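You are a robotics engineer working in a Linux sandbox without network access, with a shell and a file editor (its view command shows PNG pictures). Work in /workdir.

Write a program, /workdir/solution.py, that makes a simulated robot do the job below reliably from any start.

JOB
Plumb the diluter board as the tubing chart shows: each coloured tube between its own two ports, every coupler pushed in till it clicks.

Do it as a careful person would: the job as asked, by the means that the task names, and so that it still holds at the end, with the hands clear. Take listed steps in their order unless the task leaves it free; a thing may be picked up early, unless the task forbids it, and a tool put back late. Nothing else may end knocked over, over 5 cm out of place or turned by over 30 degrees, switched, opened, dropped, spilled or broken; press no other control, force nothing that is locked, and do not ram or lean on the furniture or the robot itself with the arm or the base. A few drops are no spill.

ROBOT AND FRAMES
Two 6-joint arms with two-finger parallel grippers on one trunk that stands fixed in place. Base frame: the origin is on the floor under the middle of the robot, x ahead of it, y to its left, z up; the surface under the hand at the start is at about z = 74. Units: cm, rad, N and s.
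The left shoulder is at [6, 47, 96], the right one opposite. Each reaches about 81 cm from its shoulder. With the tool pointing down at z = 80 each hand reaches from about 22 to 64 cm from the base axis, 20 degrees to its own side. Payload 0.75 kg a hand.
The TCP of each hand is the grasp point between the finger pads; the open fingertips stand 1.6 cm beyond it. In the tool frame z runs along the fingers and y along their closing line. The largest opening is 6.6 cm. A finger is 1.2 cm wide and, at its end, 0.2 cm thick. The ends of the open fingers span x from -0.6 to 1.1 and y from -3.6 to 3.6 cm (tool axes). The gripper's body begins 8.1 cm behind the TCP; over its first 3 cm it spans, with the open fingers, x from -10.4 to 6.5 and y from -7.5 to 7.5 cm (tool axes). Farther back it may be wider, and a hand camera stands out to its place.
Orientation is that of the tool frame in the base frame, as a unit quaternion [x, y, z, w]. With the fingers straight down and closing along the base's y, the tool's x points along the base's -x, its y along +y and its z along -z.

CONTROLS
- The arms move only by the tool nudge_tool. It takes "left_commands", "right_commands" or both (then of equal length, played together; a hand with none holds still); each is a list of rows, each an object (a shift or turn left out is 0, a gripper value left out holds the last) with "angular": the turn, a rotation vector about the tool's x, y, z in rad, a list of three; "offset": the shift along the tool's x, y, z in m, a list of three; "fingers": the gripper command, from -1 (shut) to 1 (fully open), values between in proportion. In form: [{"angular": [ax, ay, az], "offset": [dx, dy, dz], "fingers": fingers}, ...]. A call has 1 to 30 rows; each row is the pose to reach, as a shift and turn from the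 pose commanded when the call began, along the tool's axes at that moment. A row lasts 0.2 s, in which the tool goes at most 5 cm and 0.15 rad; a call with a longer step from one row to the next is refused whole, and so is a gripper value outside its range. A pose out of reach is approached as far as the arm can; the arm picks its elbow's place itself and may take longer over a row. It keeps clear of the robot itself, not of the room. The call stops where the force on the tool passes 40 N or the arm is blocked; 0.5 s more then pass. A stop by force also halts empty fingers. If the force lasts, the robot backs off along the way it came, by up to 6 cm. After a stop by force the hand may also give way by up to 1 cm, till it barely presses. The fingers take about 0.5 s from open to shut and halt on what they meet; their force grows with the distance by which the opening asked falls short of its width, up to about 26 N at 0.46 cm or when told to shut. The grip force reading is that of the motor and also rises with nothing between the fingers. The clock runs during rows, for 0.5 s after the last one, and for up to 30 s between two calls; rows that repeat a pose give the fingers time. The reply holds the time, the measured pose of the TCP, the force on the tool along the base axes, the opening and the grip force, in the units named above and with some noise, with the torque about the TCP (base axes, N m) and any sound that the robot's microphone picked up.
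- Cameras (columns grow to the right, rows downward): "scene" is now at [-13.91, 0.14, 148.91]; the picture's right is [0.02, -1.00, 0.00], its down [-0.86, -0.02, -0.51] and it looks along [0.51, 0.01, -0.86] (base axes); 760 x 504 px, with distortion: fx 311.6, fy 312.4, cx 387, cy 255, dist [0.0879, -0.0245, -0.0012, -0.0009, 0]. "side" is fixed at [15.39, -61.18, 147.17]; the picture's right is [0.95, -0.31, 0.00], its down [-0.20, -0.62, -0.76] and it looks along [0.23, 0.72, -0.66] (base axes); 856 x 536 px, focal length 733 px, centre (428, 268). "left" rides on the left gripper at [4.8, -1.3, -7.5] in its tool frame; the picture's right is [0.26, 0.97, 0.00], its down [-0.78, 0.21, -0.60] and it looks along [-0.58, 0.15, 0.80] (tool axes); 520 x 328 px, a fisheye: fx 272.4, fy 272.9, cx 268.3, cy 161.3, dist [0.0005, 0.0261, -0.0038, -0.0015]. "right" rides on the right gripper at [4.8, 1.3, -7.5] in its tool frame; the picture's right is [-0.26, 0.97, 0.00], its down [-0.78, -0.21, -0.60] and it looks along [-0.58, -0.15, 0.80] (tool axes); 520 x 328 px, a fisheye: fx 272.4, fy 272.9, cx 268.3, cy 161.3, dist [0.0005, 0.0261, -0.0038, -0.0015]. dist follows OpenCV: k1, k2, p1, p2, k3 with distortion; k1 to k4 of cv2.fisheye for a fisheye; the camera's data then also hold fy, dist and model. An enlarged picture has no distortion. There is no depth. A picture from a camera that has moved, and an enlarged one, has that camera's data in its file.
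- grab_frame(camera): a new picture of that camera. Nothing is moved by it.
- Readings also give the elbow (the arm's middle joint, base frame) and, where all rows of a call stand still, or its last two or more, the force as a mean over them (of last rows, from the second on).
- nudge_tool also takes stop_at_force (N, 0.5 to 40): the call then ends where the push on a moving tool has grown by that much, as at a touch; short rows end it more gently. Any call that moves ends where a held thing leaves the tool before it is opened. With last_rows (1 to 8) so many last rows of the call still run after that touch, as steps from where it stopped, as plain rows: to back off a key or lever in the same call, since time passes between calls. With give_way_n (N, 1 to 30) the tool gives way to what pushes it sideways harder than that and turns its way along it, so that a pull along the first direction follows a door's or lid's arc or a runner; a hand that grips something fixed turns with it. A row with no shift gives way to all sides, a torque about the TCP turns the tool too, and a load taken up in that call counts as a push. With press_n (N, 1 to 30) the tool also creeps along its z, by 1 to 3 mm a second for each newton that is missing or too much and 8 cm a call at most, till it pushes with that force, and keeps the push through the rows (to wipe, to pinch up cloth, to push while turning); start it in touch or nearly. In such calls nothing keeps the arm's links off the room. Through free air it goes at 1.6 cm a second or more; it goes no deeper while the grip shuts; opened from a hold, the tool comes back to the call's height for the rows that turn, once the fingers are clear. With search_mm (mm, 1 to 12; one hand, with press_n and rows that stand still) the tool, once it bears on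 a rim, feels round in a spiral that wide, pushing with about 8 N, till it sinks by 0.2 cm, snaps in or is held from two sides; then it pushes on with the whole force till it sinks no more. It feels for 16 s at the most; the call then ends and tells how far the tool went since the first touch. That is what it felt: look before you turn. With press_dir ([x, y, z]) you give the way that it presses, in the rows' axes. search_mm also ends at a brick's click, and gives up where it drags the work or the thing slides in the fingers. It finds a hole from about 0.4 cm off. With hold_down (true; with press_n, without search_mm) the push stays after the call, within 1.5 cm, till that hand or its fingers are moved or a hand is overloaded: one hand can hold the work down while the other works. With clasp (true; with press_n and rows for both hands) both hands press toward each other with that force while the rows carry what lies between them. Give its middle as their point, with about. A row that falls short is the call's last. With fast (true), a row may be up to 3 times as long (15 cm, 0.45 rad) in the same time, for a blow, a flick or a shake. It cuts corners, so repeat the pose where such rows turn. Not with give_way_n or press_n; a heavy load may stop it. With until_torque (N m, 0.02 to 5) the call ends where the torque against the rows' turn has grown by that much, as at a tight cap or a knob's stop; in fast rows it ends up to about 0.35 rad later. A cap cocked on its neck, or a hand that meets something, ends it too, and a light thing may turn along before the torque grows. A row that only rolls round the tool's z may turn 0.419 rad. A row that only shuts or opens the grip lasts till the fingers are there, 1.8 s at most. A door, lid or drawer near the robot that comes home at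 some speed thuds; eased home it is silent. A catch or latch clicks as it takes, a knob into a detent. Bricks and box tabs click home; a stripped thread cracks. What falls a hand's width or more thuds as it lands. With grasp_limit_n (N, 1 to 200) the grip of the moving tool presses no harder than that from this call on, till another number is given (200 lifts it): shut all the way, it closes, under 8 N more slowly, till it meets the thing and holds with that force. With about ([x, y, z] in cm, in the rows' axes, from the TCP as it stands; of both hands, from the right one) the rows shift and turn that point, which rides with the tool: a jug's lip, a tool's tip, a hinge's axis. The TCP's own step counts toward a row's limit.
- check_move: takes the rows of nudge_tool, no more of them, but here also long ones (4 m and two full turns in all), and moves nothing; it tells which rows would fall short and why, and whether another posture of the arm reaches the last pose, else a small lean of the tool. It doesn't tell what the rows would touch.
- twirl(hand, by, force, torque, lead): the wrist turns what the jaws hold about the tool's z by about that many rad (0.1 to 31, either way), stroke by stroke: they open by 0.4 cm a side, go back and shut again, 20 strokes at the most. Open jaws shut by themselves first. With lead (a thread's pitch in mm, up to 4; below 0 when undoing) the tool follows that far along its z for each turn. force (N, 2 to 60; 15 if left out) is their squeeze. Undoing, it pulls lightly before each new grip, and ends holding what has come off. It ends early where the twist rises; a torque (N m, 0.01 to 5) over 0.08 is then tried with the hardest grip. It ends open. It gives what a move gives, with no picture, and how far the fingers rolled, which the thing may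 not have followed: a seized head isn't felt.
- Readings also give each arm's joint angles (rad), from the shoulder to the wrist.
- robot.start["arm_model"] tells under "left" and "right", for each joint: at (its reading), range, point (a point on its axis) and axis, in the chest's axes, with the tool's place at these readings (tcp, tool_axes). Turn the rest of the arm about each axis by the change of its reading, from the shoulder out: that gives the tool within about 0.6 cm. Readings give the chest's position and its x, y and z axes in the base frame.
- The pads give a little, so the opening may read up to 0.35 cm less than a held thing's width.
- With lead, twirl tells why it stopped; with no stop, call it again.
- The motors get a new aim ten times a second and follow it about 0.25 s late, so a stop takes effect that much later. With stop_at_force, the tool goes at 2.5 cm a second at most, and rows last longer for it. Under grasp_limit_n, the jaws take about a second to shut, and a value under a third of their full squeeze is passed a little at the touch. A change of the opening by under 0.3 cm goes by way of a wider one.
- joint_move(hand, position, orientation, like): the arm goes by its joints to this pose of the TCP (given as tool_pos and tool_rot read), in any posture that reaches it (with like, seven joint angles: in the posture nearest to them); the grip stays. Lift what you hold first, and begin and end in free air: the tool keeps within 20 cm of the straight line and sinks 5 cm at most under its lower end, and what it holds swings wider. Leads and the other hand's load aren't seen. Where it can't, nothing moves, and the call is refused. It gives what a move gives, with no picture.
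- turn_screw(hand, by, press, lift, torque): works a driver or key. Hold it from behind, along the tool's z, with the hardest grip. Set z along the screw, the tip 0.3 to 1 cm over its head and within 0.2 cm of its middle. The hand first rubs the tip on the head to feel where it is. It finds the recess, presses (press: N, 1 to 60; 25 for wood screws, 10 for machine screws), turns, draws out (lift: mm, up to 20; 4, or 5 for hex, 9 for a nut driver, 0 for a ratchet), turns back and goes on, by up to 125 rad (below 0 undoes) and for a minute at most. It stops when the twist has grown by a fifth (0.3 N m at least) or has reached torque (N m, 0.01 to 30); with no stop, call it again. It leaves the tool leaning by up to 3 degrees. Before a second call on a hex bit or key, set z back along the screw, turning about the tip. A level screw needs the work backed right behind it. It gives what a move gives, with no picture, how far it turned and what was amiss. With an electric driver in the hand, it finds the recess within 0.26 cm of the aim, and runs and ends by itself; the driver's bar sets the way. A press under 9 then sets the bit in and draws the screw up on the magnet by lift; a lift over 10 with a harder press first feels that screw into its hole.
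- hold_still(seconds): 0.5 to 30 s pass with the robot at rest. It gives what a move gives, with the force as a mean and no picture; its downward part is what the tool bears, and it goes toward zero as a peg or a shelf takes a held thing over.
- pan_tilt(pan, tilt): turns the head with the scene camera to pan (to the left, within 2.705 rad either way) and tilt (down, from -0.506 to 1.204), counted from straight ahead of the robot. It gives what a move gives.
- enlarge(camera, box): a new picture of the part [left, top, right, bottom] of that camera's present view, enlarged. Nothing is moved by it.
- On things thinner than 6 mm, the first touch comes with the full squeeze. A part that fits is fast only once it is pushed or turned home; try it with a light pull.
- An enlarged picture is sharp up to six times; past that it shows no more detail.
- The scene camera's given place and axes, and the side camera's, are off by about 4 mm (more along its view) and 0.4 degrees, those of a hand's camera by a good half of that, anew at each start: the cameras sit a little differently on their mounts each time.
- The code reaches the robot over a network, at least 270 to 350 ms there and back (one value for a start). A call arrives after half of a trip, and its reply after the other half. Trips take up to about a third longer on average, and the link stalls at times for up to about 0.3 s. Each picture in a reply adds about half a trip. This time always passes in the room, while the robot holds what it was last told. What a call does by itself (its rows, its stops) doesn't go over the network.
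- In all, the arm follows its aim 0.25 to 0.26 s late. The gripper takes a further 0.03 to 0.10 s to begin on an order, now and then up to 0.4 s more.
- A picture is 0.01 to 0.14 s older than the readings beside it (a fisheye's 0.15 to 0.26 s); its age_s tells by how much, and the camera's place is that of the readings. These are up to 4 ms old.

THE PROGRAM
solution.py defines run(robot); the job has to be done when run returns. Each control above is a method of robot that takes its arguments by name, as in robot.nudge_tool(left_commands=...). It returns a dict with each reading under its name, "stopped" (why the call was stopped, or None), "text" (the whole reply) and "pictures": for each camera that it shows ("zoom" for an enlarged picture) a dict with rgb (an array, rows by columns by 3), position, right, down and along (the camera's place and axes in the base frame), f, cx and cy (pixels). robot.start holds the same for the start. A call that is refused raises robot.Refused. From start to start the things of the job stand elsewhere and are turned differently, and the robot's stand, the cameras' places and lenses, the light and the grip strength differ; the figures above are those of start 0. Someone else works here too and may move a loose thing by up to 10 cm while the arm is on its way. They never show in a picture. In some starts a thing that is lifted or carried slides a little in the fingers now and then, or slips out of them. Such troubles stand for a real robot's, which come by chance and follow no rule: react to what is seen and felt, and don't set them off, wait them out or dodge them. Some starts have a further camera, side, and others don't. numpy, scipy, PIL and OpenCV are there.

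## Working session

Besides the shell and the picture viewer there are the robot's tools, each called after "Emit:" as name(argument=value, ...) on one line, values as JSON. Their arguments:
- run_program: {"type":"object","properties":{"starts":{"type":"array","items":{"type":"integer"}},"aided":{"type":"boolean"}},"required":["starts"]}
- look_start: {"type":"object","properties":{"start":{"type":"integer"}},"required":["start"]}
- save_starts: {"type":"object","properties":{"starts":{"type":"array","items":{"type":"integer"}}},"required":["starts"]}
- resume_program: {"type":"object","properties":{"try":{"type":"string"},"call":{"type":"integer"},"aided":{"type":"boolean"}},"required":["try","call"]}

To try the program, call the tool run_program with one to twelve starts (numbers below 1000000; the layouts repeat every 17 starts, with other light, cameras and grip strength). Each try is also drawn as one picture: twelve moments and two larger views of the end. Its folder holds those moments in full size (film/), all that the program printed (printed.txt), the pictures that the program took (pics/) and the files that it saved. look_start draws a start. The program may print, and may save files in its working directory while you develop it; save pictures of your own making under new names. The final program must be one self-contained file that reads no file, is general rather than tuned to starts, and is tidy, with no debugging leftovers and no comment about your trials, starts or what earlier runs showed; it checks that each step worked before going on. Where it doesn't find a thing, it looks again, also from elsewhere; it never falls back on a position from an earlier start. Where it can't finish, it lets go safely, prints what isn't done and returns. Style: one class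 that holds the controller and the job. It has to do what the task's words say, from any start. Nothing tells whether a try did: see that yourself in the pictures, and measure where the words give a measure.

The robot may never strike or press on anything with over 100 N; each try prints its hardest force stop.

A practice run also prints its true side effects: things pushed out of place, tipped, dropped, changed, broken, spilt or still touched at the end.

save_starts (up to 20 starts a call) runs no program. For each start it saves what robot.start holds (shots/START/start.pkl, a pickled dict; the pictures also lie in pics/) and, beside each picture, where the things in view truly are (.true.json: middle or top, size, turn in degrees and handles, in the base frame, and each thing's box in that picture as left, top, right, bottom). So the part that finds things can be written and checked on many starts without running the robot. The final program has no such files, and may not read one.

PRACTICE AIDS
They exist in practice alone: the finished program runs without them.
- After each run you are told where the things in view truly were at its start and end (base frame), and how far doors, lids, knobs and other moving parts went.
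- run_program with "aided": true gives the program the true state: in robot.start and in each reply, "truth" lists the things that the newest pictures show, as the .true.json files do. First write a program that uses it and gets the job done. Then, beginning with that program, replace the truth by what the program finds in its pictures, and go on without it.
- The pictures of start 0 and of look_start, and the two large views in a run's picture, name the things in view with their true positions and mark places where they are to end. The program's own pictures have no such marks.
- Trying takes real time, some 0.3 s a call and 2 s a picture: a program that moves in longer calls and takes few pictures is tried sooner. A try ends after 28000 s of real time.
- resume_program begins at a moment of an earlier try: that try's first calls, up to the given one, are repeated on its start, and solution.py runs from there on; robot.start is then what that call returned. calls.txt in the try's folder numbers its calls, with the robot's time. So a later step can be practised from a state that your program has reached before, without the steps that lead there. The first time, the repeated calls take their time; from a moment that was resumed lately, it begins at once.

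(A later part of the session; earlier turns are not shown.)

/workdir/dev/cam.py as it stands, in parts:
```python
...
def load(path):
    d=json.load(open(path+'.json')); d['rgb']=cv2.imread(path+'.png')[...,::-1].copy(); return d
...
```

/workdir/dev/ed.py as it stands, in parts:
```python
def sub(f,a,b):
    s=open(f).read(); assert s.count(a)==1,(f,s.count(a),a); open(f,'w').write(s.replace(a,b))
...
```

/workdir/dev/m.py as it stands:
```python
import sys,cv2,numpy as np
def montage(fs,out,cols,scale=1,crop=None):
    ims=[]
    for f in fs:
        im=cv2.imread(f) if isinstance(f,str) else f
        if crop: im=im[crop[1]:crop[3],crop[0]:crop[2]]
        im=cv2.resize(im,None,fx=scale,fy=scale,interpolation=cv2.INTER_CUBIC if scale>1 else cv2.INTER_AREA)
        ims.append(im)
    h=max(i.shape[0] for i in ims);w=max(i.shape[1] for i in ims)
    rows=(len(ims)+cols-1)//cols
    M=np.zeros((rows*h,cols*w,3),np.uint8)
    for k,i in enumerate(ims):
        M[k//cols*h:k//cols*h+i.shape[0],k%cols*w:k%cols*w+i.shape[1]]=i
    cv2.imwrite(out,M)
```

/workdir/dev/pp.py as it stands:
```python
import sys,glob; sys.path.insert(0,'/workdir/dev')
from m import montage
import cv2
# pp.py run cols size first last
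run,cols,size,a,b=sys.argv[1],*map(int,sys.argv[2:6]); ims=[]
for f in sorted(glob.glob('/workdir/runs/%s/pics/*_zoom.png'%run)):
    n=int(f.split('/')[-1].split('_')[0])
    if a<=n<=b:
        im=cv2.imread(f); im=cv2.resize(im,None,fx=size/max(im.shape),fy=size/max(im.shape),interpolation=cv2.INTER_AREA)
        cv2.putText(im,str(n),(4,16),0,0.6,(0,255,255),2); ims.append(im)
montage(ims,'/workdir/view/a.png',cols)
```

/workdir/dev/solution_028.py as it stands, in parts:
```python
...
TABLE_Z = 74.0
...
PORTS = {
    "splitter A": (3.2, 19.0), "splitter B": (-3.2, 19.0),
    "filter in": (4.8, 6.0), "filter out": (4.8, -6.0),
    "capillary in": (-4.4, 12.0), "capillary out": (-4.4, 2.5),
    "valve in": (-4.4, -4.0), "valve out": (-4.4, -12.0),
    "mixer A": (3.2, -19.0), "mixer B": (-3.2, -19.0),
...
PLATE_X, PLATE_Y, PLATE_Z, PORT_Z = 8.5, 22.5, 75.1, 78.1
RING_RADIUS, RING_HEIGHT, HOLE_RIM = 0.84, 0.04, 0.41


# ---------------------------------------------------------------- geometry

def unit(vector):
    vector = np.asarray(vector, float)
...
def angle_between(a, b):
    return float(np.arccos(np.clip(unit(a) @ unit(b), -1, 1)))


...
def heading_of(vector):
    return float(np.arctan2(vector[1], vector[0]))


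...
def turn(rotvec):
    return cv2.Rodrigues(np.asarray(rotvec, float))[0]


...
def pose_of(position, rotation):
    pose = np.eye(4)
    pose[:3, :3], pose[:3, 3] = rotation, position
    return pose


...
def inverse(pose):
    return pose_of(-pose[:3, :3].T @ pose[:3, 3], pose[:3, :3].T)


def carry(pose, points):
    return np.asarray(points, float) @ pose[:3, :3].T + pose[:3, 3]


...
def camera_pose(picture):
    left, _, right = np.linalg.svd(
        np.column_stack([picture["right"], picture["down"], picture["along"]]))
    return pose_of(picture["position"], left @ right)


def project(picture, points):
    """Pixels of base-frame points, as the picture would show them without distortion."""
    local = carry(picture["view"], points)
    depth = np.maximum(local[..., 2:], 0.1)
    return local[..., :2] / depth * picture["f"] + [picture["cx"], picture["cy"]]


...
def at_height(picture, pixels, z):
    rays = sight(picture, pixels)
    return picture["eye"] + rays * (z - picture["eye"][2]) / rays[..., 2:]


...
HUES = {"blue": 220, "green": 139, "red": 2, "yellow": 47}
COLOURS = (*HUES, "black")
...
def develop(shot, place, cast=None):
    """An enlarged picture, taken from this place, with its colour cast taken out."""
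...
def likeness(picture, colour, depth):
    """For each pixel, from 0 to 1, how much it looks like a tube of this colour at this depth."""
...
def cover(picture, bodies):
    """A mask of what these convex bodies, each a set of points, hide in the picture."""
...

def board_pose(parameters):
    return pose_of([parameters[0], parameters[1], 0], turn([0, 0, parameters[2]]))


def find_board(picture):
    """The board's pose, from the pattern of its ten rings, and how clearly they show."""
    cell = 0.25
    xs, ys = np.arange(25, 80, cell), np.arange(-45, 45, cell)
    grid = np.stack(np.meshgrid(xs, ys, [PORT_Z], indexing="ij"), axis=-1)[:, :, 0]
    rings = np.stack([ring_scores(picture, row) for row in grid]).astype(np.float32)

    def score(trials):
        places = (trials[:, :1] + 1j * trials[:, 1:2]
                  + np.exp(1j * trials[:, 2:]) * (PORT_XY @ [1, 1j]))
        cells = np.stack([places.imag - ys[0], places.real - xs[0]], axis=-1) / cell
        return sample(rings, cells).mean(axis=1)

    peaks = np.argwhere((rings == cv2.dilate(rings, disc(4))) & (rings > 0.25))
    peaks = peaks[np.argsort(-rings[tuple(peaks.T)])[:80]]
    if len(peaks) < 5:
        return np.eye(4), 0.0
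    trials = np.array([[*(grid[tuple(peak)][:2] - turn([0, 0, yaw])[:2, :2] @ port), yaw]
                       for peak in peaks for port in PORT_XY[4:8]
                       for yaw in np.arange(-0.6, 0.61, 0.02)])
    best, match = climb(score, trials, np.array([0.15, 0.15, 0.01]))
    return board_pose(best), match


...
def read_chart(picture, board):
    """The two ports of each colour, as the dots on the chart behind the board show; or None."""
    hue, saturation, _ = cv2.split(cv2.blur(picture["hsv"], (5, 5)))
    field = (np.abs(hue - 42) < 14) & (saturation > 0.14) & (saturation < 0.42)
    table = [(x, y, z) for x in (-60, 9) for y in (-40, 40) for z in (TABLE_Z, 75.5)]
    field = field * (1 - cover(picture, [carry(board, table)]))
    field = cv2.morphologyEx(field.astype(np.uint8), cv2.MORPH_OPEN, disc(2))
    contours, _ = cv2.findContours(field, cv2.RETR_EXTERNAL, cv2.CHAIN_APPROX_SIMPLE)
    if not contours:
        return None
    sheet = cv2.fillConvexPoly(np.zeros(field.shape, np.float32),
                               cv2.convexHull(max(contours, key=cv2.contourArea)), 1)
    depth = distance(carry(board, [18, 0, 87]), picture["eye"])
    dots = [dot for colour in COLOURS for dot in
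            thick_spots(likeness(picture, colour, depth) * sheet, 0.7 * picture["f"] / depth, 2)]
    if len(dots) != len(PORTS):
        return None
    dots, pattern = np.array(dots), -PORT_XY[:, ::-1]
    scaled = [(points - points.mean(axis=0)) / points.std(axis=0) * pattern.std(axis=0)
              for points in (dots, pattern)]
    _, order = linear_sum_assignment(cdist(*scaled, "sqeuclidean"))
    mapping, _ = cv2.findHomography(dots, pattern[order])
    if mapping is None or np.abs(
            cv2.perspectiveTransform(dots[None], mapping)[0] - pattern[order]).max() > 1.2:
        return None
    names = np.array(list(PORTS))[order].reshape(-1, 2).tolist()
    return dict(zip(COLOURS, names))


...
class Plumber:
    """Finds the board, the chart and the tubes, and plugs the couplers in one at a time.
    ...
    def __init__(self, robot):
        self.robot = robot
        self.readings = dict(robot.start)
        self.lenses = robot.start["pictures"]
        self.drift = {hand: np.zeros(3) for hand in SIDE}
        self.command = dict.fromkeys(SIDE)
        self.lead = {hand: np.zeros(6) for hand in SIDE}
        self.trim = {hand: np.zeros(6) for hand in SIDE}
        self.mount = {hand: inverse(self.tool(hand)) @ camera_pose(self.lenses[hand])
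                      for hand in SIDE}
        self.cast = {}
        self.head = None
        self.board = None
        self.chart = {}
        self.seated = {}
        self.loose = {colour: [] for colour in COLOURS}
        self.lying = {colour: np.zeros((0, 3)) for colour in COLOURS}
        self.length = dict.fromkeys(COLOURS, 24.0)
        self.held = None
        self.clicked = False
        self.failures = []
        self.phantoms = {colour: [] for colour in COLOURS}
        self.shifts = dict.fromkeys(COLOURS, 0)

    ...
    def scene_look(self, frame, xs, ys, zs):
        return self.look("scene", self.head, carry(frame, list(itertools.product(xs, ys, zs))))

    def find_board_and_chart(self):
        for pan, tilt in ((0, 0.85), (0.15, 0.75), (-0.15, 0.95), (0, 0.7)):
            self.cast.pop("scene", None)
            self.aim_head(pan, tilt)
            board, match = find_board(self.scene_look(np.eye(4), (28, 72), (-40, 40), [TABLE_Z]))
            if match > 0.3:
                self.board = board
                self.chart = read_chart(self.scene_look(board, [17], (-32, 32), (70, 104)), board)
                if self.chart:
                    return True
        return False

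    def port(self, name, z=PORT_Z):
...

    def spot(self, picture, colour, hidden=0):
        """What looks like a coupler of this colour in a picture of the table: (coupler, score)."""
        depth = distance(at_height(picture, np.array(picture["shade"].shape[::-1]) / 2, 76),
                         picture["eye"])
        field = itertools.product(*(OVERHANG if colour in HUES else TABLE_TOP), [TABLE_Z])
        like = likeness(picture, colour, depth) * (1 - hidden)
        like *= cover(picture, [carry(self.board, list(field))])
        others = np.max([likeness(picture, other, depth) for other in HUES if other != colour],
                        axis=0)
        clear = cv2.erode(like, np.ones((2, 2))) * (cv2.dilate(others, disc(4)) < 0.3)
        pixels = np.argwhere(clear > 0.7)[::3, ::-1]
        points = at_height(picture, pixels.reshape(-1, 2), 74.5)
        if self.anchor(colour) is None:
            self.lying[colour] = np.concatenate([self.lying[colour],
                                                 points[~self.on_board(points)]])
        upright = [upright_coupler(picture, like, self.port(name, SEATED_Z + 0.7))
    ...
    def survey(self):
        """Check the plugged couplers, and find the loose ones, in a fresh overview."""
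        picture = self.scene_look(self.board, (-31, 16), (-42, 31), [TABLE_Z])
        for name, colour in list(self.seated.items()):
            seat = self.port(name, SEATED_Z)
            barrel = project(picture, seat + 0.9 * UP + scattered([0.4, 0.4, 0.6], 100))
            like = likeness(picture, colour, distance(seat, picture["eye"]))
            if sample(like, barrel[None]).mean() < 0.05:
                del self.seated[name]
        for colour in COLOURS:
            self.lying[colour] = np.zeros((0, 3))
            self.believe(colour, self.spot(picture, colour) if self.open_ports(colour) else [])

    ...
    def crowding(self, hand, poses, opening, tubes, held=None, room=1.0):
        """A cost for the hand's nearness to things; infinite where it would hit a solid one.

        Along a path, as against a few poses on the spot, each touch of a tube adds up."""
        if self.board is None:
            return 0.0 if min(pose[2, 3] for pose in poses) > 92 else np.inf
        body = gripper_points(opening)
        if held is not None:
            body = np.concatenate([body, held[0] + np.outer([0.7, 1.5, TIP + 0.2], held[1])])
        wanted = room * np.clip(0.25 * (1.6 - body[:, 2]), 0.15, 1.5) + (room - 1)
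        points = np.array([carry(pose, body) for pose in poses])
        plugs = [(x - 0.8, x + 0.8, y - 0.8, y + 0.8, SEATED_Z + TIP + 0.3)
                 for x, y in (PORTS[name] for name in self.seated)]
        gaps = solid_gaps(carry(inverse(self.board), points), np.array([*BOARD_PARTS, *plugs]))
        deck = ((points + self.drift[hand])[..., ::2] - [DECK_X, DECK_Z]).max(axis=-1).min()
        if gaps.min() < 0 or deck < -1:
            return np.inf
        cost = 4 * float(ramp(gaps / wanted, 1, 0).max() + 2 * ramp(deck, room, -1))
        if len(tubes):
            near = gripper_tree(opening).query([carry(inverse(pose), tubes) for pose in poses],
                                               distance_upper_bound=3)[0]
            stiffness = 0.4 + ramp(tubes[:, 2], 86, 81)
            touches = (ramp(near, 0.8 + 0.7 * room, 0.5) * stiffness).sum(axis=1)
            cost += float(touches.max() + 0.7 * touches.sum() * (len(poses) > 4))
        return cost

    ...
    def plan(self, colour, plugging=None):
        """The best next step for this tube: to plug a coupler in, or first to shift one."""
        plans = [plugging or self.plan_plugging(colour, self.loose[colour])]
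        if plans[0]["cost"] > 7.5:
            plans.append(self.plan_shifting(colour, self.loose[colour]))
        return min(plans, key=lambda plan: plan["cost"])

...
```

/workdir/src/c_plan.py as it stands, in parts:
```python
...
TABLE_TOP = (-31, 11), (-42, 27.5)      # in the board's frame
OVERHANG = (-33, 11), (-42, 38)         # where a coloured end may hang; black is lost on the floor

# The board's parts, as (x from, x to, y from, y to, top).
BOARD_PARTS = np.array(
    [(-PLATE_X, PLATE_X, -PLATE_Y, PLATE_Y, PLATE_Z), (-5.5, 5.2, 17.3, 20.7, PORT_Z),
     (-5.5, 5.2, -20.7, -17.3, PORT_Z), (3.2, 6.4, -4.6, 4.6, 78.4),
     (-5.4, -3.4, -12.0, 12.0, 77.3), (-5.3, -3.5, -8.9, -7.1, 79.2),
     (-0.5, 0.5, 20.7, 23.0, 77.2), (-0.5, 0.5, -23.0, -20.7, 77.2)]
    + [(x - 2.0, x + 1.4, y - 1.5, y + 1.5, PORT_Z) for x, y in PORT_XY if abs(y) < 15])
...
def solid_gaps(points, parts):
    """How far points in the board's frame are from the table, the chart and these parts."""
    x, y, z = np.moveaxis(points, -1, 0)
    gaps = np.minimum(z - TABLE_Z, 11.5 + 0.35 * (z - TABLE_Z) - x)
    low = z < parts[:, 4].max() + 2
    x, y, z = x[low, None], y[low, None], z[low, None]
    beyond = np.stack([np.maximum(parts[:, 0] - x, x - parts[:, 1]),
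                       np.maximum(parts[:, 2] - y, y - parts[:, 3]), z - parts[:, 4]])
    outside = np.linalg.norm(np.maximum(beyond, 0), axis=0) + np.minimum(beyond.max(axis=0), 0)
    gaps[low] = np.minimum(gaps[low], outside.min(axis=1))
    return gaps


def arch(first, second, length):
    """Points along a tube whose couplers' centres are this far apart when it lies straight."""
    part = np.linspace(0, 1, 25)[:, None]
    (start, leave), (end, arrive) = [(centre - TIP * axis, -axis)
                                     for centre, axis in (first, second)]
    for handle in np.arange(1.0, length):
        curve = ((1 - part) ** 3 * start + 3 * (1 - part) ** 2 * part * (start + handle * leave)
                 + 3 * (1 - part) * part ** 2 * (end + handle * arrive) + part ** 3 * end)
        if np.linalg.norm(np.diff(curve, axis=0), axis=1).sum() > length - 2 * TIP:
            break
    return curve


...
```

```bash
cd /workdir && python - <<'EOF'
import sys,glob; sys.path.insert(0,'dev')
from m import montage
import cv2
ims=[]
for s in list(range(204,221)):
    d=glob.glob(f'runs/02[89]_start{s}')[0]
    f=sorted(glob.glob(d+'/pics/*_zoom.png'))[0]
    im=cv2.imread(f); im=cv2.resize(im,None,fx=410/max(im.shape),fy=410/max(im.shape),interpolation=cv2.INTER_AREA)
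    cv2.putText(im,str(s),(4,16),0,0.6,(0,255,255),2); ims.append(im)
montage(ims,'view/a.png',4)
EOF
```

```text
(no output)
```

View /workdir/view/a.png

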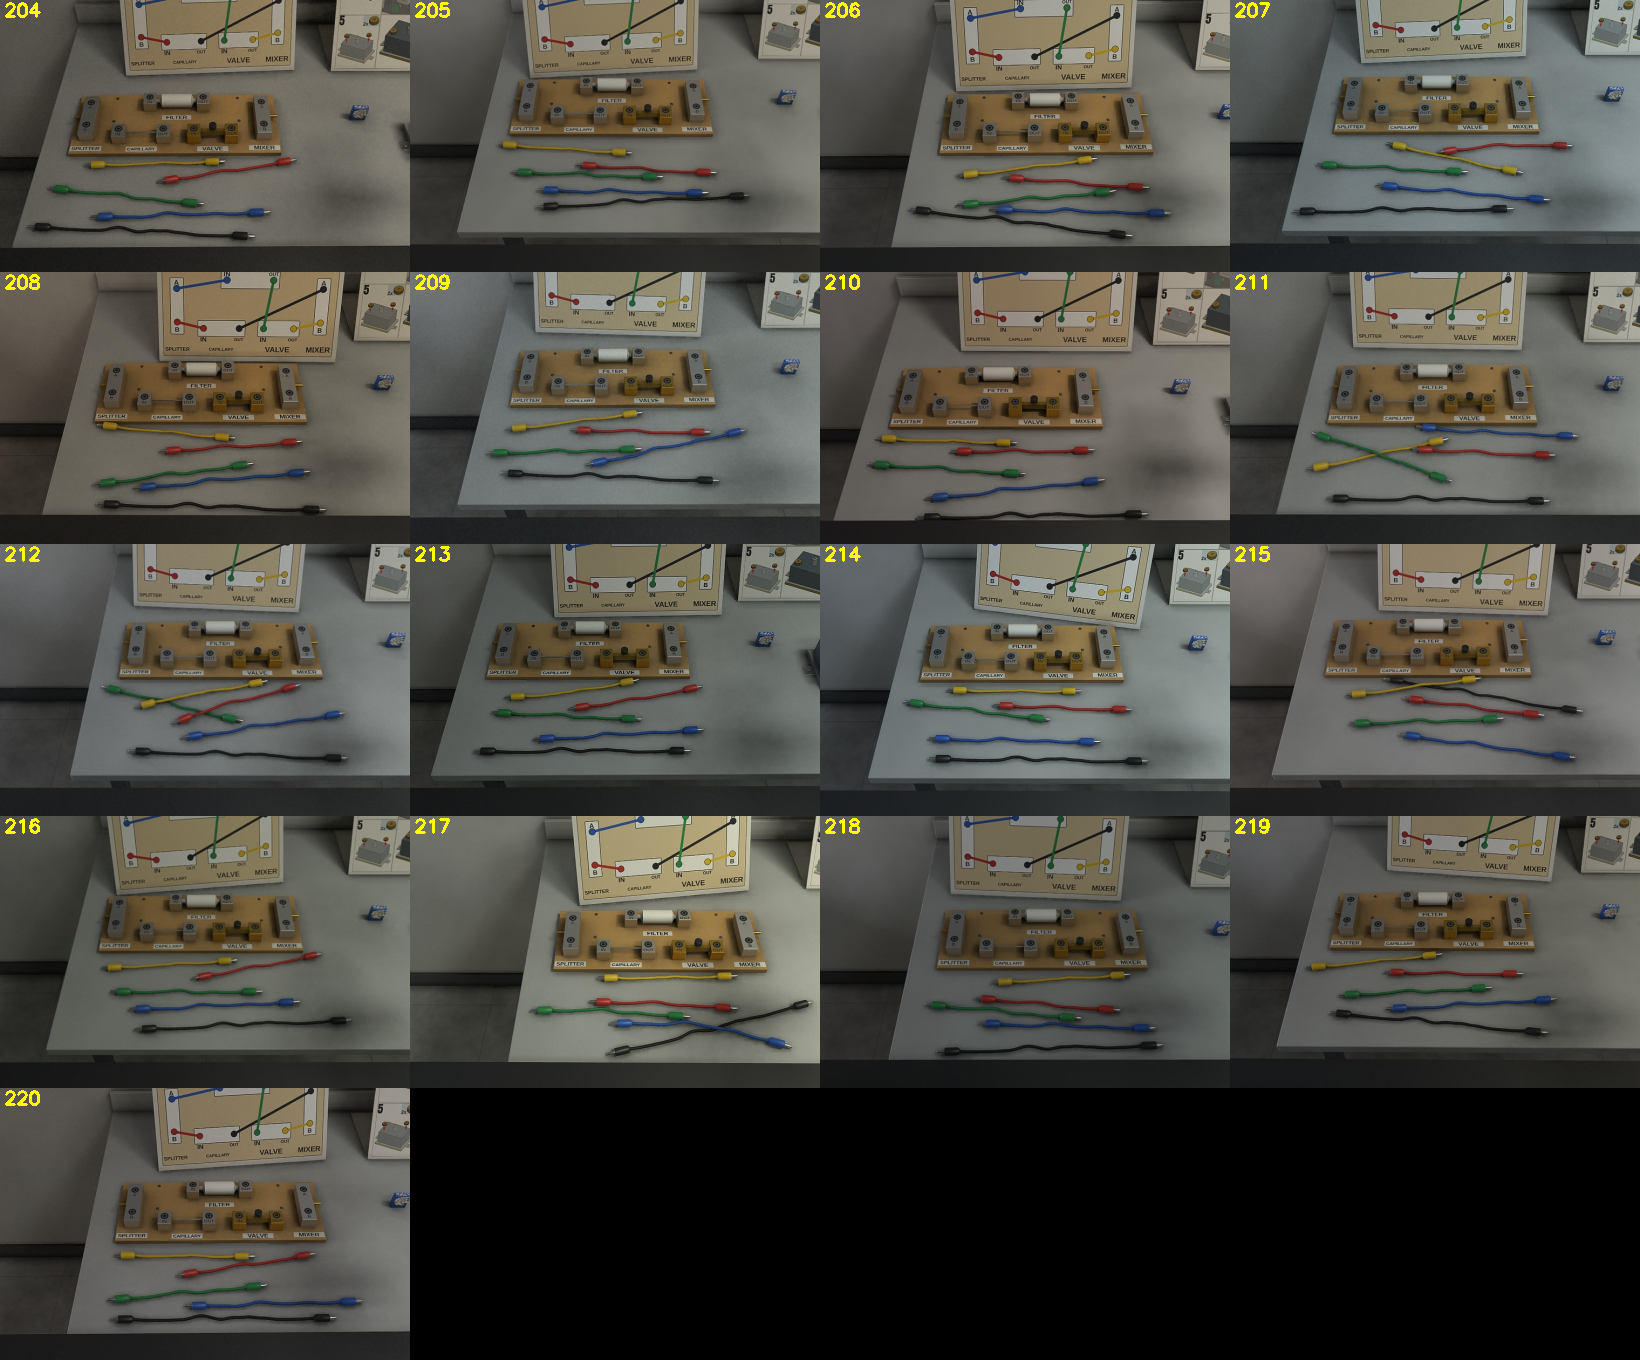

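```bash
cd /workdir && cat > dev/q8.py <<'EOF'
import sys,glob,pickle,numpy as np
sys.path.insert(0,'/workdir')
import importlib.util
sp=importlib.util.spec_from_file_location('S','/workdir/dev/solution_028.py'); S=importlib.util.module_from_spec(sp); sp.loader.exec_module(S)
from scipy.spatial.transform import Rotation
rows=[]
for d in sorted(sum([glob.glob('/workdir/runs/%s_*/'%r) for r in sys.argv[1:]],[])):
    st=[]
    try:
        f=open(d+'states.pkl','rb')
        while True: st.append(pickle.load(f)[1])
    except (EOFError,FileNotFoundError): pass
    for i in range(1,len(st)):
        new=set(st[i]['seated'])-set(st[i-1]['seated'])
        if not new: continue
        name=new.pop(); col=st[i]['seated'][name]
        if sum(c==col for c in st[i]['seated'].values())!=1: continue
        R=st[i]['readings']; hand=min(('left','right'),key=lambda h:R[h+'_grip_width'])
        z=Rotation.from_quat(R[hand+'_tool_rot']).as_matrix()[:,2]
        B=S.inverse(st[i]['board']); P=np.array(S.PORTS[name])
        before=[S.carry(B,c[0])[:2] for c in st[i]['loose'][col]]
        pred=S.carry(B,st[i+1]['loose'][col][0][0])[:2]; act=None
        for j in range(i+2,len(st)):
            L=st[j]['loose'][col]
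            if not L: break
            a=S.carry(B,L[0][0])[:2]
            if np.linalg.norm(a-pred)>1e-6: act=a; break
        if act is None: print(d[-14:],col,name,'not seen'); continue
        b=lambda p:np.degrees(np.arctan2(*(p-P)[::-1]))
        rows.append((d[-14:-1],col,name,hand[0],np.degrees(np.arctan2(z[1],z[0])),b(pred),b(act),np.linalg.norm(act-P),act,before))
pickle.dump(rows,open('/tmp/ends.pkl','wb'))
np.set_printoptions(precision=0,suppress=True)
W=lambda a:(a+180)%360-180
for r in sorted(rows,key=lambda r:(r[2],r[3],r[4])):
    if r[1] in('blue',) or r[8][0]>-9: print('%s %-6s %-13s %s head %4.0f pred %4.0f act %4.0f (err %4.0f) r %2.0f at'%(*r[:7],W(r[6]-r[5]),r[7]),r[8],'from',*r[9])
print(len(rows))
EOF
python dev/q8.py 019 020 026 027
```

```text
s/019_start16/ black mixer A not seen
ns/020_start6/ red capillary in not seen
/027_start127 red    capillary in  l head   -0 pred   85 act   45 (err  -40) r 16 at [ 7. 24.] from [-11.  -1.] [-4. 24.]
/027_start124 black  capillary out l head  -78 pred  -91 act  -91 (err   -1) r 29 at [ -5. -27.] from [-23.  23.] [ -7. -13.]
/027_start127 black  capillary out r head   -2 pred  -89 act  -97 (err   -8) r 28 at [ -8. -25.] from [-23.  16.]
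ns/020_start4 black  capillary out r head   10 pred  -90 act  -82 (err    8) r 28 at [ -1. -25.] from [-21.   2.] [  2. -28.]
ns/020_start1 blue   filter in     l head  -69 pred -160 act -132 (err   28) r 21 at [-10. -10.] from [-13.   5.] [ 8. 25.]
ns/019_start7 blue   filter in     r head   56 pred  176 act  133 (err  -43) r 21 at [-9. 21.] from [-12. -28.] [-10.   1.]
/027_start126 blue   filter in     r head   57 pred  176 act  132 (err  -44) r 21 at [-10.  22.] from [-10.   1.] [-12. -29.]
/026_start109 blue   filter in     r head   67 pred  175 act  136 (err  -39) r 21 at [-10.  20.] from [-10.   1.] [-12. -29.]
s/019_start16 blue   filter in     r head   79 pred  168 act   97 (err  -71) r 21 at [ 2. 27.] from [-23.   5.] [-23. -24.]
ns/019_start2 blue   filter in     r head   79 pred  171 act  138 (err  -33) r 21 at [-11.  20.] from [-22.   9.] [-23. -21.]
s/020_start13 blue   filter in     r head   79 pred  170 act  142 (err  -27) r 21 at [-12.  19.] from [-21.   8.] [-25. -21.]
/026_start104 blue   filter in     r head   80 pred  171 act  140 (err  -31) r 21 at [-11.  19.] from [-22.   9.] [-23. -21.]
/027_start121 blue   filter in     r head   80 pred  171 act  117 (err  -54) r 21 at [-5. 25.] from [-22.   9.] [-23. -21.]
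/027_start118 blue   filter in     r head   80 pred  168 act  114 (err  -54) r 21 at [-4. 25.] from [-24.   5.] [-23. -25.]
/026_start101 blue   filter in     r head   80 pred  167 act  115 (err  -52) r 21 at [-4. 25.] from [-24.   5.] [-23. -25.]
/027_start115 blue   filter in     r head   80 pred  170 act  146 (err  -24) r 21 at [-12.  18.] from [-21.   8.] [-25. -21.]
/027_start116 blue   filter in     r head   81 pred  171 act  116 (err  -55) r 21 at [-4. 25.] from [-22.  11.] [-23. -19.]
s/019_start14 blue   filter in     r head   81 pred  171 act  116 (err  -55) r 21 at [-4. 25.] from [-22.  10.] [-23. -19.]
s/019_start13 blue   filter in     r head   90 pred  170 act  136 (err  -34) r 21 at [-10.  20.] from [-21.   8.] [-25. -21.]
ns/019_start4 green  filter out    r head   78 pred  162 act  135 (err  -28) r 19 at [-9.  8.] from [-15. -25.] [-14.   1.]
/026_start110 green  filter out    r head   81 pred  160 act  135 (err  -25) r 19 at [-9.  8.] from [-20. -25.] [-14.   1.]
/027_start128 black  mixer A       r head   68 pred  124 act  111 (err  -13) r 28 at [-6.  7.] from [-28. -24.] [-5.  8.]
s/019_start11 yellow mixer B       r head   90 pred  131 act  108 (err  -22) r 17 at [-9. -3.] from [-23.   8.] [-10. -13.]
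/027_start128 yellow mixer B       r head  104 pred  139 act  105 (err  -33) r 13 at [-7. -6.] from [-15.   2.] [-10. -22.]
/027_start114 blue   splitter A    l head -100 pred -150 act -141 (err   10) r 22 at [-14.   5.] from [-21.  -2.] [-12.  26.]
/026_start102 blue   splitter A    l head  -91 pred -154 act -139 (err   14) r 21 at [-13.   5.] from [-22. -17.] [-23.  13.]
ns/020_start0 blue   splitter A    l head  -91 pred -154 act -131 (err   23) r 21 at [-11.   3.] from [-22. -16.] [-23.  13.]
ns/020_start6 blue   splitter A    l head  -89 pred -153 act -138 (err   15) r 21 at [-12.   5.] from [-25.  11.] [-21. -19.]
/026_start108 blue   splitter A    l head  -89 pred -153 act -139 (err   14) r 21 at [-12.   5.] from [-25.  10.] [-21. -19.]
s/019_start15 blue   splitter A    l head  -79 pred -152 act -134 (err   18) r 21 at [-12.   4.] from [-21.  -7.] [-19.  22.]
s/020_start10 blue   splitter A    l head  -79 pred -155 act -133 (err   22) r 20 at [-11.   4.] from [-23.  16.] [-24. -13.]
/027_start129 blue   splitter A    l head  -79 pred -156 act -134 (err   22) r 20 at [-11.   5.] from [-18.   7.] [-1. 29.]
ns/020_start7 blue   splitter A    l head  -79 pred -154 act -132 (err   22) r 21 at [-11.   3.] from [-23. -13.] [-12.  14.]
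ns/019_start4 blue   splitter A    l head  -78 pred -153 act -137 (err   15) r 21 at [-13.   4.] from [-23.  22.] [-21.  -8.]
/026_start112 blue   splitter A    l head  -78 pred -155 act -132 (err   23) r 21 at [-11.   4.] from [-23.  16.] [-24. -14.]
ns/020_start4 blue   splitter A    l head  -78 pred -153 act -134 (err   19) r 21 at [-12.   4.] from [-23.  22.] [-21.  -8.]
/026_start106 blue   splitter A    l head  -77 pred -153 act -137 (err   16) r 19 at [-10.   6.] from [-22.  -8.] [-22.  22.]
/026_start105 blue   splitter A    l head  -77 pred -155 act -142 (err   13) r 21 at [-14.   6.] from [-22.  10.] [-25. -20.]
s/019_start11 blue   splitter A    l head  -71 pred -152 act -141 (err   11) r 21 at [-13.   6.] from [-26.  -7.] [-23.  23.]
/027_start113 blue   splitter A    l head  -71 pred -154 act -139 (err   15) r 21 at [-12.   5.] from [-24.  -7.] [-19.  23.]
/026_start110 blue   splitter A    l head  -70 pred -152 act -148 (err    4) r 20 at [-14.   8.] from [-20.  -8.] [-23.  22.]
/026_start111 blue   splitter A    l head  -70 pred -153 act -137 (err   15) r 22 at [-13.   4.] from [-22.  -8.] [-19.  21.]
ns/019_start9 blue   splitter A    l head  -69 pred -153 act -143 (err    9) r 21 at [-14.   6.] from [-22.  -8.] [-19.  21.]
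/027_start117 blue   splitter A    l head  -69 pred -152 act -133 (err   18) r 20 at [-11.   4.] from [-21.  -8.] [-19.  22.]
/027_start128 blue   splitter A    l head  -69 pred -152 act -141 (err   11) r 20 at [-12.   6.] from [-22.  -8.] [-19.  22.]
/027_start127 blue   splitter A    l head  -69 pred -152 act -148 (err    4) r 19 at [-13.   9.] from [-23.  22.] [-20.  -8.]
/026_start103 blue   splitter A    l head  -69 pred -154 act -141 (err   13) r 20 at [-12.   7.] from [-23. -17.] [-23.  13.]
/027_start124 blue   splitter A    l head  -68 pred -151 act -137 (err   14) r 20 at [-12.   5.] from [-23.  14.] [-18. -16.]
/026_start107 blue   splitter A    l head  -68 pred -152 act -140 (err   11) r 21 at [-13.   5.] from [-23.  13.] [-18. -16.]
ns/020_start3 blue   splitter A    l head  -67 pred -154 act -149 (err    6) r 18 at [-12.  10.] from [-22.  10.] [-25. -20.]
ns/019_start7 red    splitter B    l head  -99 pred -132 act -108 (err   24) r 17 at [-9.  3.] from [-16.  -3.] [-19.  22.]
/026_start107 red    splitter B    l head  -90 pred -132 act -109 (err   23) r 17 at [-9.  3.] from [-16.  -2.] [-19.  23.]
ns/020_start3 red    splitter B    l head  -87 pred -134 act -108 (err   26) r 17 at [-8.  3.] from [-12.  -3.] [-15.  22.]
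/026_start105 green  valve in      l head  -77 pred -129 act -100 (err   28) r 19 at [ -8. -23.] from [-19.  -4.] [-17.  23.]
s/020_start10 green  valve in      r head   19 pred  129 act  104 (err  -25) r 17 at [-9. 13.] from [-11. -17.] [-16.   8.]
s/019_start15 yellow valve out     l head  -38 pred -142 act  -88 (err   54) r 17 at [ -4. -29.] from [-10.   0.] [-14.  25.]
/026_start102 yellow valve out     l head  -32 pred -144 act  -85 (err   59) r 17 at [ -3. -29.] from [-11.  16.] [-10.  -8.]
ns/020_start0 yellow valve out     l head  -32 pred -144 act  -85 (err   59) r 17 at [ -3. -29.] from [-11.  16.] [-10.  -8.]
ns/020_start7 yellow valve out     l head  -28 pred -152 act  -73 (err   79) r 17 at [  1. -28.] from [-19.  22.] [-13.  -2.]
ns/019_start7 yellow valve out     l head  -27 pred -153 act  -75 (err   78) r 17 at [ -0. -28.] from [-19.  22.] [-13.  -2.]
ns/019_start9 yellow valve out     l head  -23 pred -125 act  -80 (err   45) r 17 at [ -2. -28.] from [-14.  15.] [-10.  -9.]
/026_start111 yellow valve out     l head  -22 pred -127 act  -79 (err   47) r 17 at [ -1. -29.] from [-14.  16.] [-10.  -9.]
/026_start104 yellow valve out     r head  -41 pred -134 act  -78 (err   56) r 18 at [ -1. -29.] from [-14.  16.] [-10.  -9.]
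ns/019_start2 yellow valve out     r head  -41 pred -134 act  -79 (err   55) r 17 at [ -1. -29.] from [-14.  16.] [-10.  -9.]
/026_start110 yellow valve out     r head  -32 pred -116 act  -98 (err   18) r 17 at [ -7. -29.] from [-18.   9.] [-10. -14.]
204
```

```bash
cd /workdir && cat runs/028_start208/pics/010_zoom.json | head -c 600; echo; cat > /tmp/c1.py <<'EOF'
import sys,glob,json,numpy as np,cv2,importlib.util
sp=importlib.util.spec_from_file_location('S','/workdir/dev/solution_028.py'); S=importlib.util.module_from_spec(sp); sp.loader.exec_module(S)
np.set_printoptions(precision=2,suppress=True)
def load(f,cast=None):
    j=json.load(open(f[:-3]+'json')); j['rgb']=cv2.imread(f)[...,::-1]
    return S.develop(j,S.camera_pose(j),cast)
keep={}
fh=cv2.findHomography
def spy(a,b): r=fh(a,b); keep['H']=r[0]; return r
cv2.findHomography=spy
for s,c,yaw in((208,(70.1,-10.0),-90),(216,(77.1,2.2),-84),(206,(70.9,-3.9),-89),(211,(75.1,-.2),-91)):
    fs=sorted(glob.glob(f'/workdir/runs/02[89]_start{s}/pics/*_zoom.png'))
    p=load(fs[0]); board,m=S.find_board(p); q=load(fs[1],p['cast']); ch=S.read_chart(q,board)
    true=np.array([51 if board[0,3]<54 else 56, min((-9,-4,1,6),key=lambda y:abs(y-board[1,3])),0])
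    F=S.pose_of([*c,0],S.turn([0,0,np.radians(yaw+90)])); F[:3,3]+=board[:3,3]-true
    foot=S.carry(F,[(-9.65,21,74),(-9.65,-21,74)])
    print(s,board[:2,3],S.carry(S.inverse(board),foot)[:,:2].ravel(),cv2.perspectiveTransform(S.project(q,foot)[None],keep['H'])[0].ravel())
EOF
python /tmp/c1.py
```

```text
{"position": [-12.8, -0.01, 150.3], "right": [-0.0012, -1.0, 0.0], "down": [-0.7512, 0.0009, -0.66], "along": [0.66, -0.0008, -0.7512], "f": 1061.5, "cx": 392.0, "cy": 471.7, "age_s": 0.047}
208 [51.42  0.98] [  9.4   10.04   9.6  -31.96] [-24.03  11.53  23.59  11.25]
216 [55.2  1. ] [  9.31  21.08  13.7  -20.69] [-24.27  11.17  24.06  11.42]
206 [50.67 -4.47] [ 10.01  20.87  10.49 -21.13] [-23.79  11.16  23.81  11.57]
211 [50.72  0.73] [ 14.9   19.91  14.   -22.09] [-24.41  11.39  23.93  11.26]
```

```bash
cd /workdir && cp -r src src_v9 && cat > /tmp/e3.py <<'EOF'
exec(open('/workdir/dev/ed.py').read())
sub(G,'''RING_RADIUS, RING_HEIGHT, HOLE_RIM = 0.84, 0.04, 0.41
''','''RING_RADIUS, RING_HEIGHT, HOLE_RIM = 0.84, 0.04, 0.41

# The chart, in its own frame (the origin under the middle of its lower edge, x to its back).
CHART_Y, CHART_HEIGHT, CHART_LEAN = 21.0, 26.5, 0.35
CHART_FOOT = np.array([(-24.0, 11.35), (24.0, 11.35)])      # its lower corners, as if drawn on it
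''')
sub(V,'''    """The two ports of each colour, as the dots on the chart behind the board show; or None."""
''','''    """The two ports of each colour, as the dots on the chart show, and its pose; or None."""
''')
sub(V,'''    return dict(zip(COLOURS, names))
''','''    corners = cv2.perspectiveTransform(CHART_FOOT[None], np.linalg.inv(mapping))[0]
    left, right = at_height(picture, corners, TABLE_Z)
    return (dict(zip(COLOURS, names)),
            flat_pose([*(left + right)[:2] / 2, heading_of(left - right) - np.pi / 2]))
''')
sub(V,'def board_pose(parameters):','def flat_pose(parameters):')
sub(V,'return board_pose(best), match','return flat_pose(best), match')
sub(C,'''OVERHANG = (-33, 11), (-42, 38)         # where a coloured end may hang; black is lost on the floor
''','''OVERHANG = (-33, 11), (-42, 38)         # where a coloured end may hang; black is lost on the floor
BACKYARD = (10, 22), (-22, 29)          # behind the board, clear of the things on its right
''')
sub(C,'''    """How far points in the board's frame are from the table, the chart and these parts."""
    x, y, z = np.moveaxis(points, -1, 0)
    gaps = np.minimum(z - TABLE_Z, 11.5 + 0.35 * (z - TABLE_Z) - x)
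''','''    """How far points in the board's frame are from the table, its far right and these parts."""
    x, y, z = np.moveaxis(points, -1, 0)
    far_right = np.maximum(11.5 + CHART_LEAN * (z - TABLE_Z) - x, y - BACKYARD[1][0])
    gaps = np.minimum(z - TABLE_Z, far_right)
''')
sub(C,'''def arch(first, second, length):
''','''def chart_gaps(points):
    """How far points in the chart's frame are from it."""
    x, y, z = np.moveaxis(points, -1, 0)
    return np.maximum(CHART_LEAN * (z - TABLE_Z) - x, np.abs(y) - CHART_Y)


def arch(first, second, length):
''')
sub(J,'''        self.chart = {}
''','''        self.chart = {}
        self.chart_pose = None
''')
sub(J,'''                self.board = board
                self.chart = read_chart(self.scene_look(board, [17], (-32, 32), (70, 104)), board)
                if self.chart:
                    return True
''','''                chart = read_chart(self.scene_look(board, [17], (-32, 32), (70, 104)), board)
                if chart:
                    self.board, (self.chart, self.chart_pose) = board, chart
                    return True
''')
sub(J,'''    def spot(self, picture, colour, hidden=0):
''','''    def search_field(self, picture, colour):
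        """A mask of where this tube can be; the chart is left out where it shows that colour."""
        areas = (OVERHANG if colour in HUES else TABLE_TOP), BACKYARD
        table = [carry(self.board, list(itertools.product(*area, [TABLE_Z]))) for area in areas]
        printed = [(CHART_LEAN * height, y, TABLE_Z + height) for y in (-CHART_Y, CHART_Y)
                   for height in (4 if colour in HUES else 0, CHART_HEIGHT)]
        return cover(picture, table) * (1 - cover(picture, [carry(self.chart_pose, printed)]))

    def spot(self, picture, colour, hidden=0):
''')
sub(J,'''        field = itertools.product(*(OVERHANG if colour in HUES else TABLE_TOP), [TABLE_Z])
        like = likeness(picture, colour, depth) * (1 - hidden)
        like *= cover(picture, [carry(self.board, list(field))])
''','''        like = likeness(picture, colour, depth) * (1 - hidden) * self.search_field(picture, colour)
''')
sub(J,'self.scene_look(self.board, (-31, 16), (-42, 31), [TABLE_Z])','self.scene_look(self.board, (-31, 24), (-42, 31), [TABLE_Z])')
sub(J,'''        gaps = solid_gaps(carry(inverse(self.board), points), np.array([*BOARD_PARTS, *plugs]))
''','''        gaps = solid_gaps(carry(inverse(self.board), points), np.array([*BOARD_PARTS, *plugs]))
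        gaps = np.minimum(gaps, chart_gaps(carry(inverse(self.chart_pose), points)))
''')
EOF
python /tmp/e3.py && sed -i 's/BACKYARD/BACK_AREA/g' src/*.py && sed -i 's/^BACK_AREA = (10, 22), (-22, 29)          #/BACK_AREA = (10, 22), (-22, 29)         #/' src/c_plan.py && awk 'length>100{print FILENAME": "FNR": "$0}' src/*.py; cat src/*.py > /tmp/new.py
cat > /tmp/c2.py <<'EOF'
import sys,glob,json,numpy as np,cv2,importlib.util,types,time
def mod(p):
    sp=importlib.util.spec_from_file_location('S',p); S=importlib.util.module_from_spec(sp); sp.loader.exec_module(S); return S
N,O=mod('/tmp/new.py'),mod('/workdir/dev/solution_028.py')
np.set_printoptions(precision=1,suppress=True,linewidth=200)
def load(f,cast=None):
    j=json.load(open(f[:-3]+'json')); j['rgb']=cv2.imread(f)[...,::-1]
    return N.develop(j,N.camera_pose(j),cast)
def make(S,board,chart,pose):
    P=S.Plumber.__new__(S.Plumber); C=S.COLOURS
    P.__dict__.update(drift={h:np.zeros(3) for h in S.SIDE},board=board,chart=chart,chart_pose=pose,seated={},loose={c:[] for c in C},lying={c:np.zeros((0,3)) for c in C},length=dict.fromkeys(C,24.),failures=[],phantoms={c:[] for c in C},shifts=dict.fromkeys(C,0))
    return P
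def show(P,p):
    if p['cost']==np.inf: return 'NOPLAN'
    B=lambda q:'%.0f,%.0f'%tuple(N.carry(N.inverse(P.board),N.carry(q,p['held'][0]))[:2])
    return '%.1f %s a%.0f %s>%s h%.0f'%(p['cost'],p['hand'][0],np.degrees(N.angle_between(p['held'][1],N.UP)),B(p['start']),p['port'] or B(p['final']),np.degrees(N.heading_of(p['final'][:3,2])))
def setup(d):
    fs=sorted(glob.glob(d+'/pics/*_zoom.png'))
    p=load(fs[0]); board,m=N.find_board(p); q=load(fs[1],p['cast']); chart,pose=N.read_chart(q,board)
    ov=[f for f in fs[2:] if json.load(open(f[:-3]+'json'))['position'][2]>140]
    return board,chart,pose,ov,p['cast']
if __name__=='__main__':
    for d in sorted(glob.glob('/workdir/runs/02[89]_start*')):
        board,chart,pose,ov,cast=setup(d)
        L=N.inverse(board)@pose; print(d[-14:],L[:2,3],'%.1f'%np.degrees(N.heading_of(L[:3,0])))
    board,chart,pose,ov,cast=setup('/workdir/runs/029_start220')
    for S in (O,N):
        P=make(S,board,chart,pose); P.scene_look=lambda *a:load(ov[0],cast); P.survey()
        P.seated={'filter in':'blue'}; P.scene_look=lambda *a:load(ov[1],cast); P.survey()
        print(ov[1][-14:],[(N.carry(N.inverse(board),c),a) for c,a in P.loose['blue']],show(P,P.plan('blue')))
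EOF
python /tmp/c2.py
```

```text
s/028_start204 [16.2 -7.9] 2.9
s/028_start205 [10.8 -0.5] 4.2
s/028_start206 [10.3 -0.2] 1.5
s/028_start207 [15.2 -2.1] 3.7
s/028_start208 [  9.6 -11.1] -0.4
s/028_start209 [14.6 -1.3] -2.6
s/028_start210 [ 14.3 -11.3] -0.2
s/028_start211 [14.4 -1.3] -1.5
s/028_start212 [13.7  0.9] -3.4
s/028_start213 [ 11.1 -11.8] 1.1
s/028_start214 [11.1 -8. ] -10.1
s/028_start215 [11.6 -8.5] -2.8
29_start141421 [15.8 -9.5] -5.4
29_start173205 [ 11.  -11.7] 1.2
s/029_start216 [11.4  0.1] 6.6
s/029_start217 [13.2 -2.9] 7.3
s/029_start218 [12.9  1.1] -3.2
s/029_start219 [15.3 -9.1] -5.6
s/029_start220 [14.6 -6.3] 5.4Traceback (most recent call last):
  File "/tmp/c2.py", line 24, in <module>
    board,chart,pose,ov,cast=setup(d)
                             ~~~~~^^^
  File "/tmp/c2.py", line 19, in setup
    p=load(fs[0]); board,m=N.find_board(p); q=load(fs[1],p['cast']); chart,pose=N.read_chart(q,board)
                                                                     ^^^^^^^^^^
TypeError: cannot unpack non-iterable NoneType object
```

```bash
cd /workdir && sed -n 1,20p runs/029_start223607/calls.txt | tr '\n' ';'; python - <<'EOF'
import re
s=open('/tmp/c2.py').read()
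s=s.replace("""    p=load(fs[0]); board,m=N.find_board(p); q=load(fs[1],p['cast']); chart,pose=N.read_chart(q,board)
    ov=[f for f in fs[2:]""","""    for k in (0,2,4,6):
        p=load(fs[k]); board,m=N.find_board(p); q=load(fs[k+1],p['cast']); r=N.read_chart(q,board)
        if r: break
        print('   retry',d,k,m)
    chart,pose=r
    ov=[f for f in fs[k+2:]""").replace("glob.glob('/workdir/runs/02[89]_start*')):","glob.glob('/workdir/runs/02[89]_start*'))[19:]:")
open('/tmp/c2.py','w').write(s)
EOF
python /tmp/c2.py; python dev/pp.py 029_start223607 2 800 0 18
```

```text
1 0.9 s joint_move;2 5.5 s nudge_tool;3 6.6 s joint_move;4 11.8 s nudge_tool;5 13.2 s pan_tilt;6 13.5 s grab_frame;7 13.9 s enlarge;8 14.7 s enlarge;9 16.4 s pan_tilt;10 16.8 s grab_frame;11 17.3 s enlarge;12 18.0 s enlarge;13 19.9 s pan_tilt;14 20.2 s grab_frame;15 20.7 s enlarge;16 21.4 s enlarge;17 22.8 s joint_move;18 28.4 s nudge_tool;19 28.8 s enlarge;20 29.3 s enlarge;   retry /workdir/runs/029_start223607 0 0.8556144833564758
   retry /workdir/runs/029_start223607 2 0.8159617185592651
29_start223607 [ 14.5 -11.4] -0.3
029_start27183 [16.6 -8.2] 2.8
029_start31416 [16.4 -7.9] 2.5
29_start577215 [13.1  1.1] -3.5
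29_start999983 [ 11.2 -12.1] 1.3
s/103_zoom.png [] NOPLAN
s/103_zoom.png [(array([12.3, 26.3, 75.4]), array([ 0.3,  0.7, -0.7]))] 1.4 l a52 12,26>splitter A h-80
```

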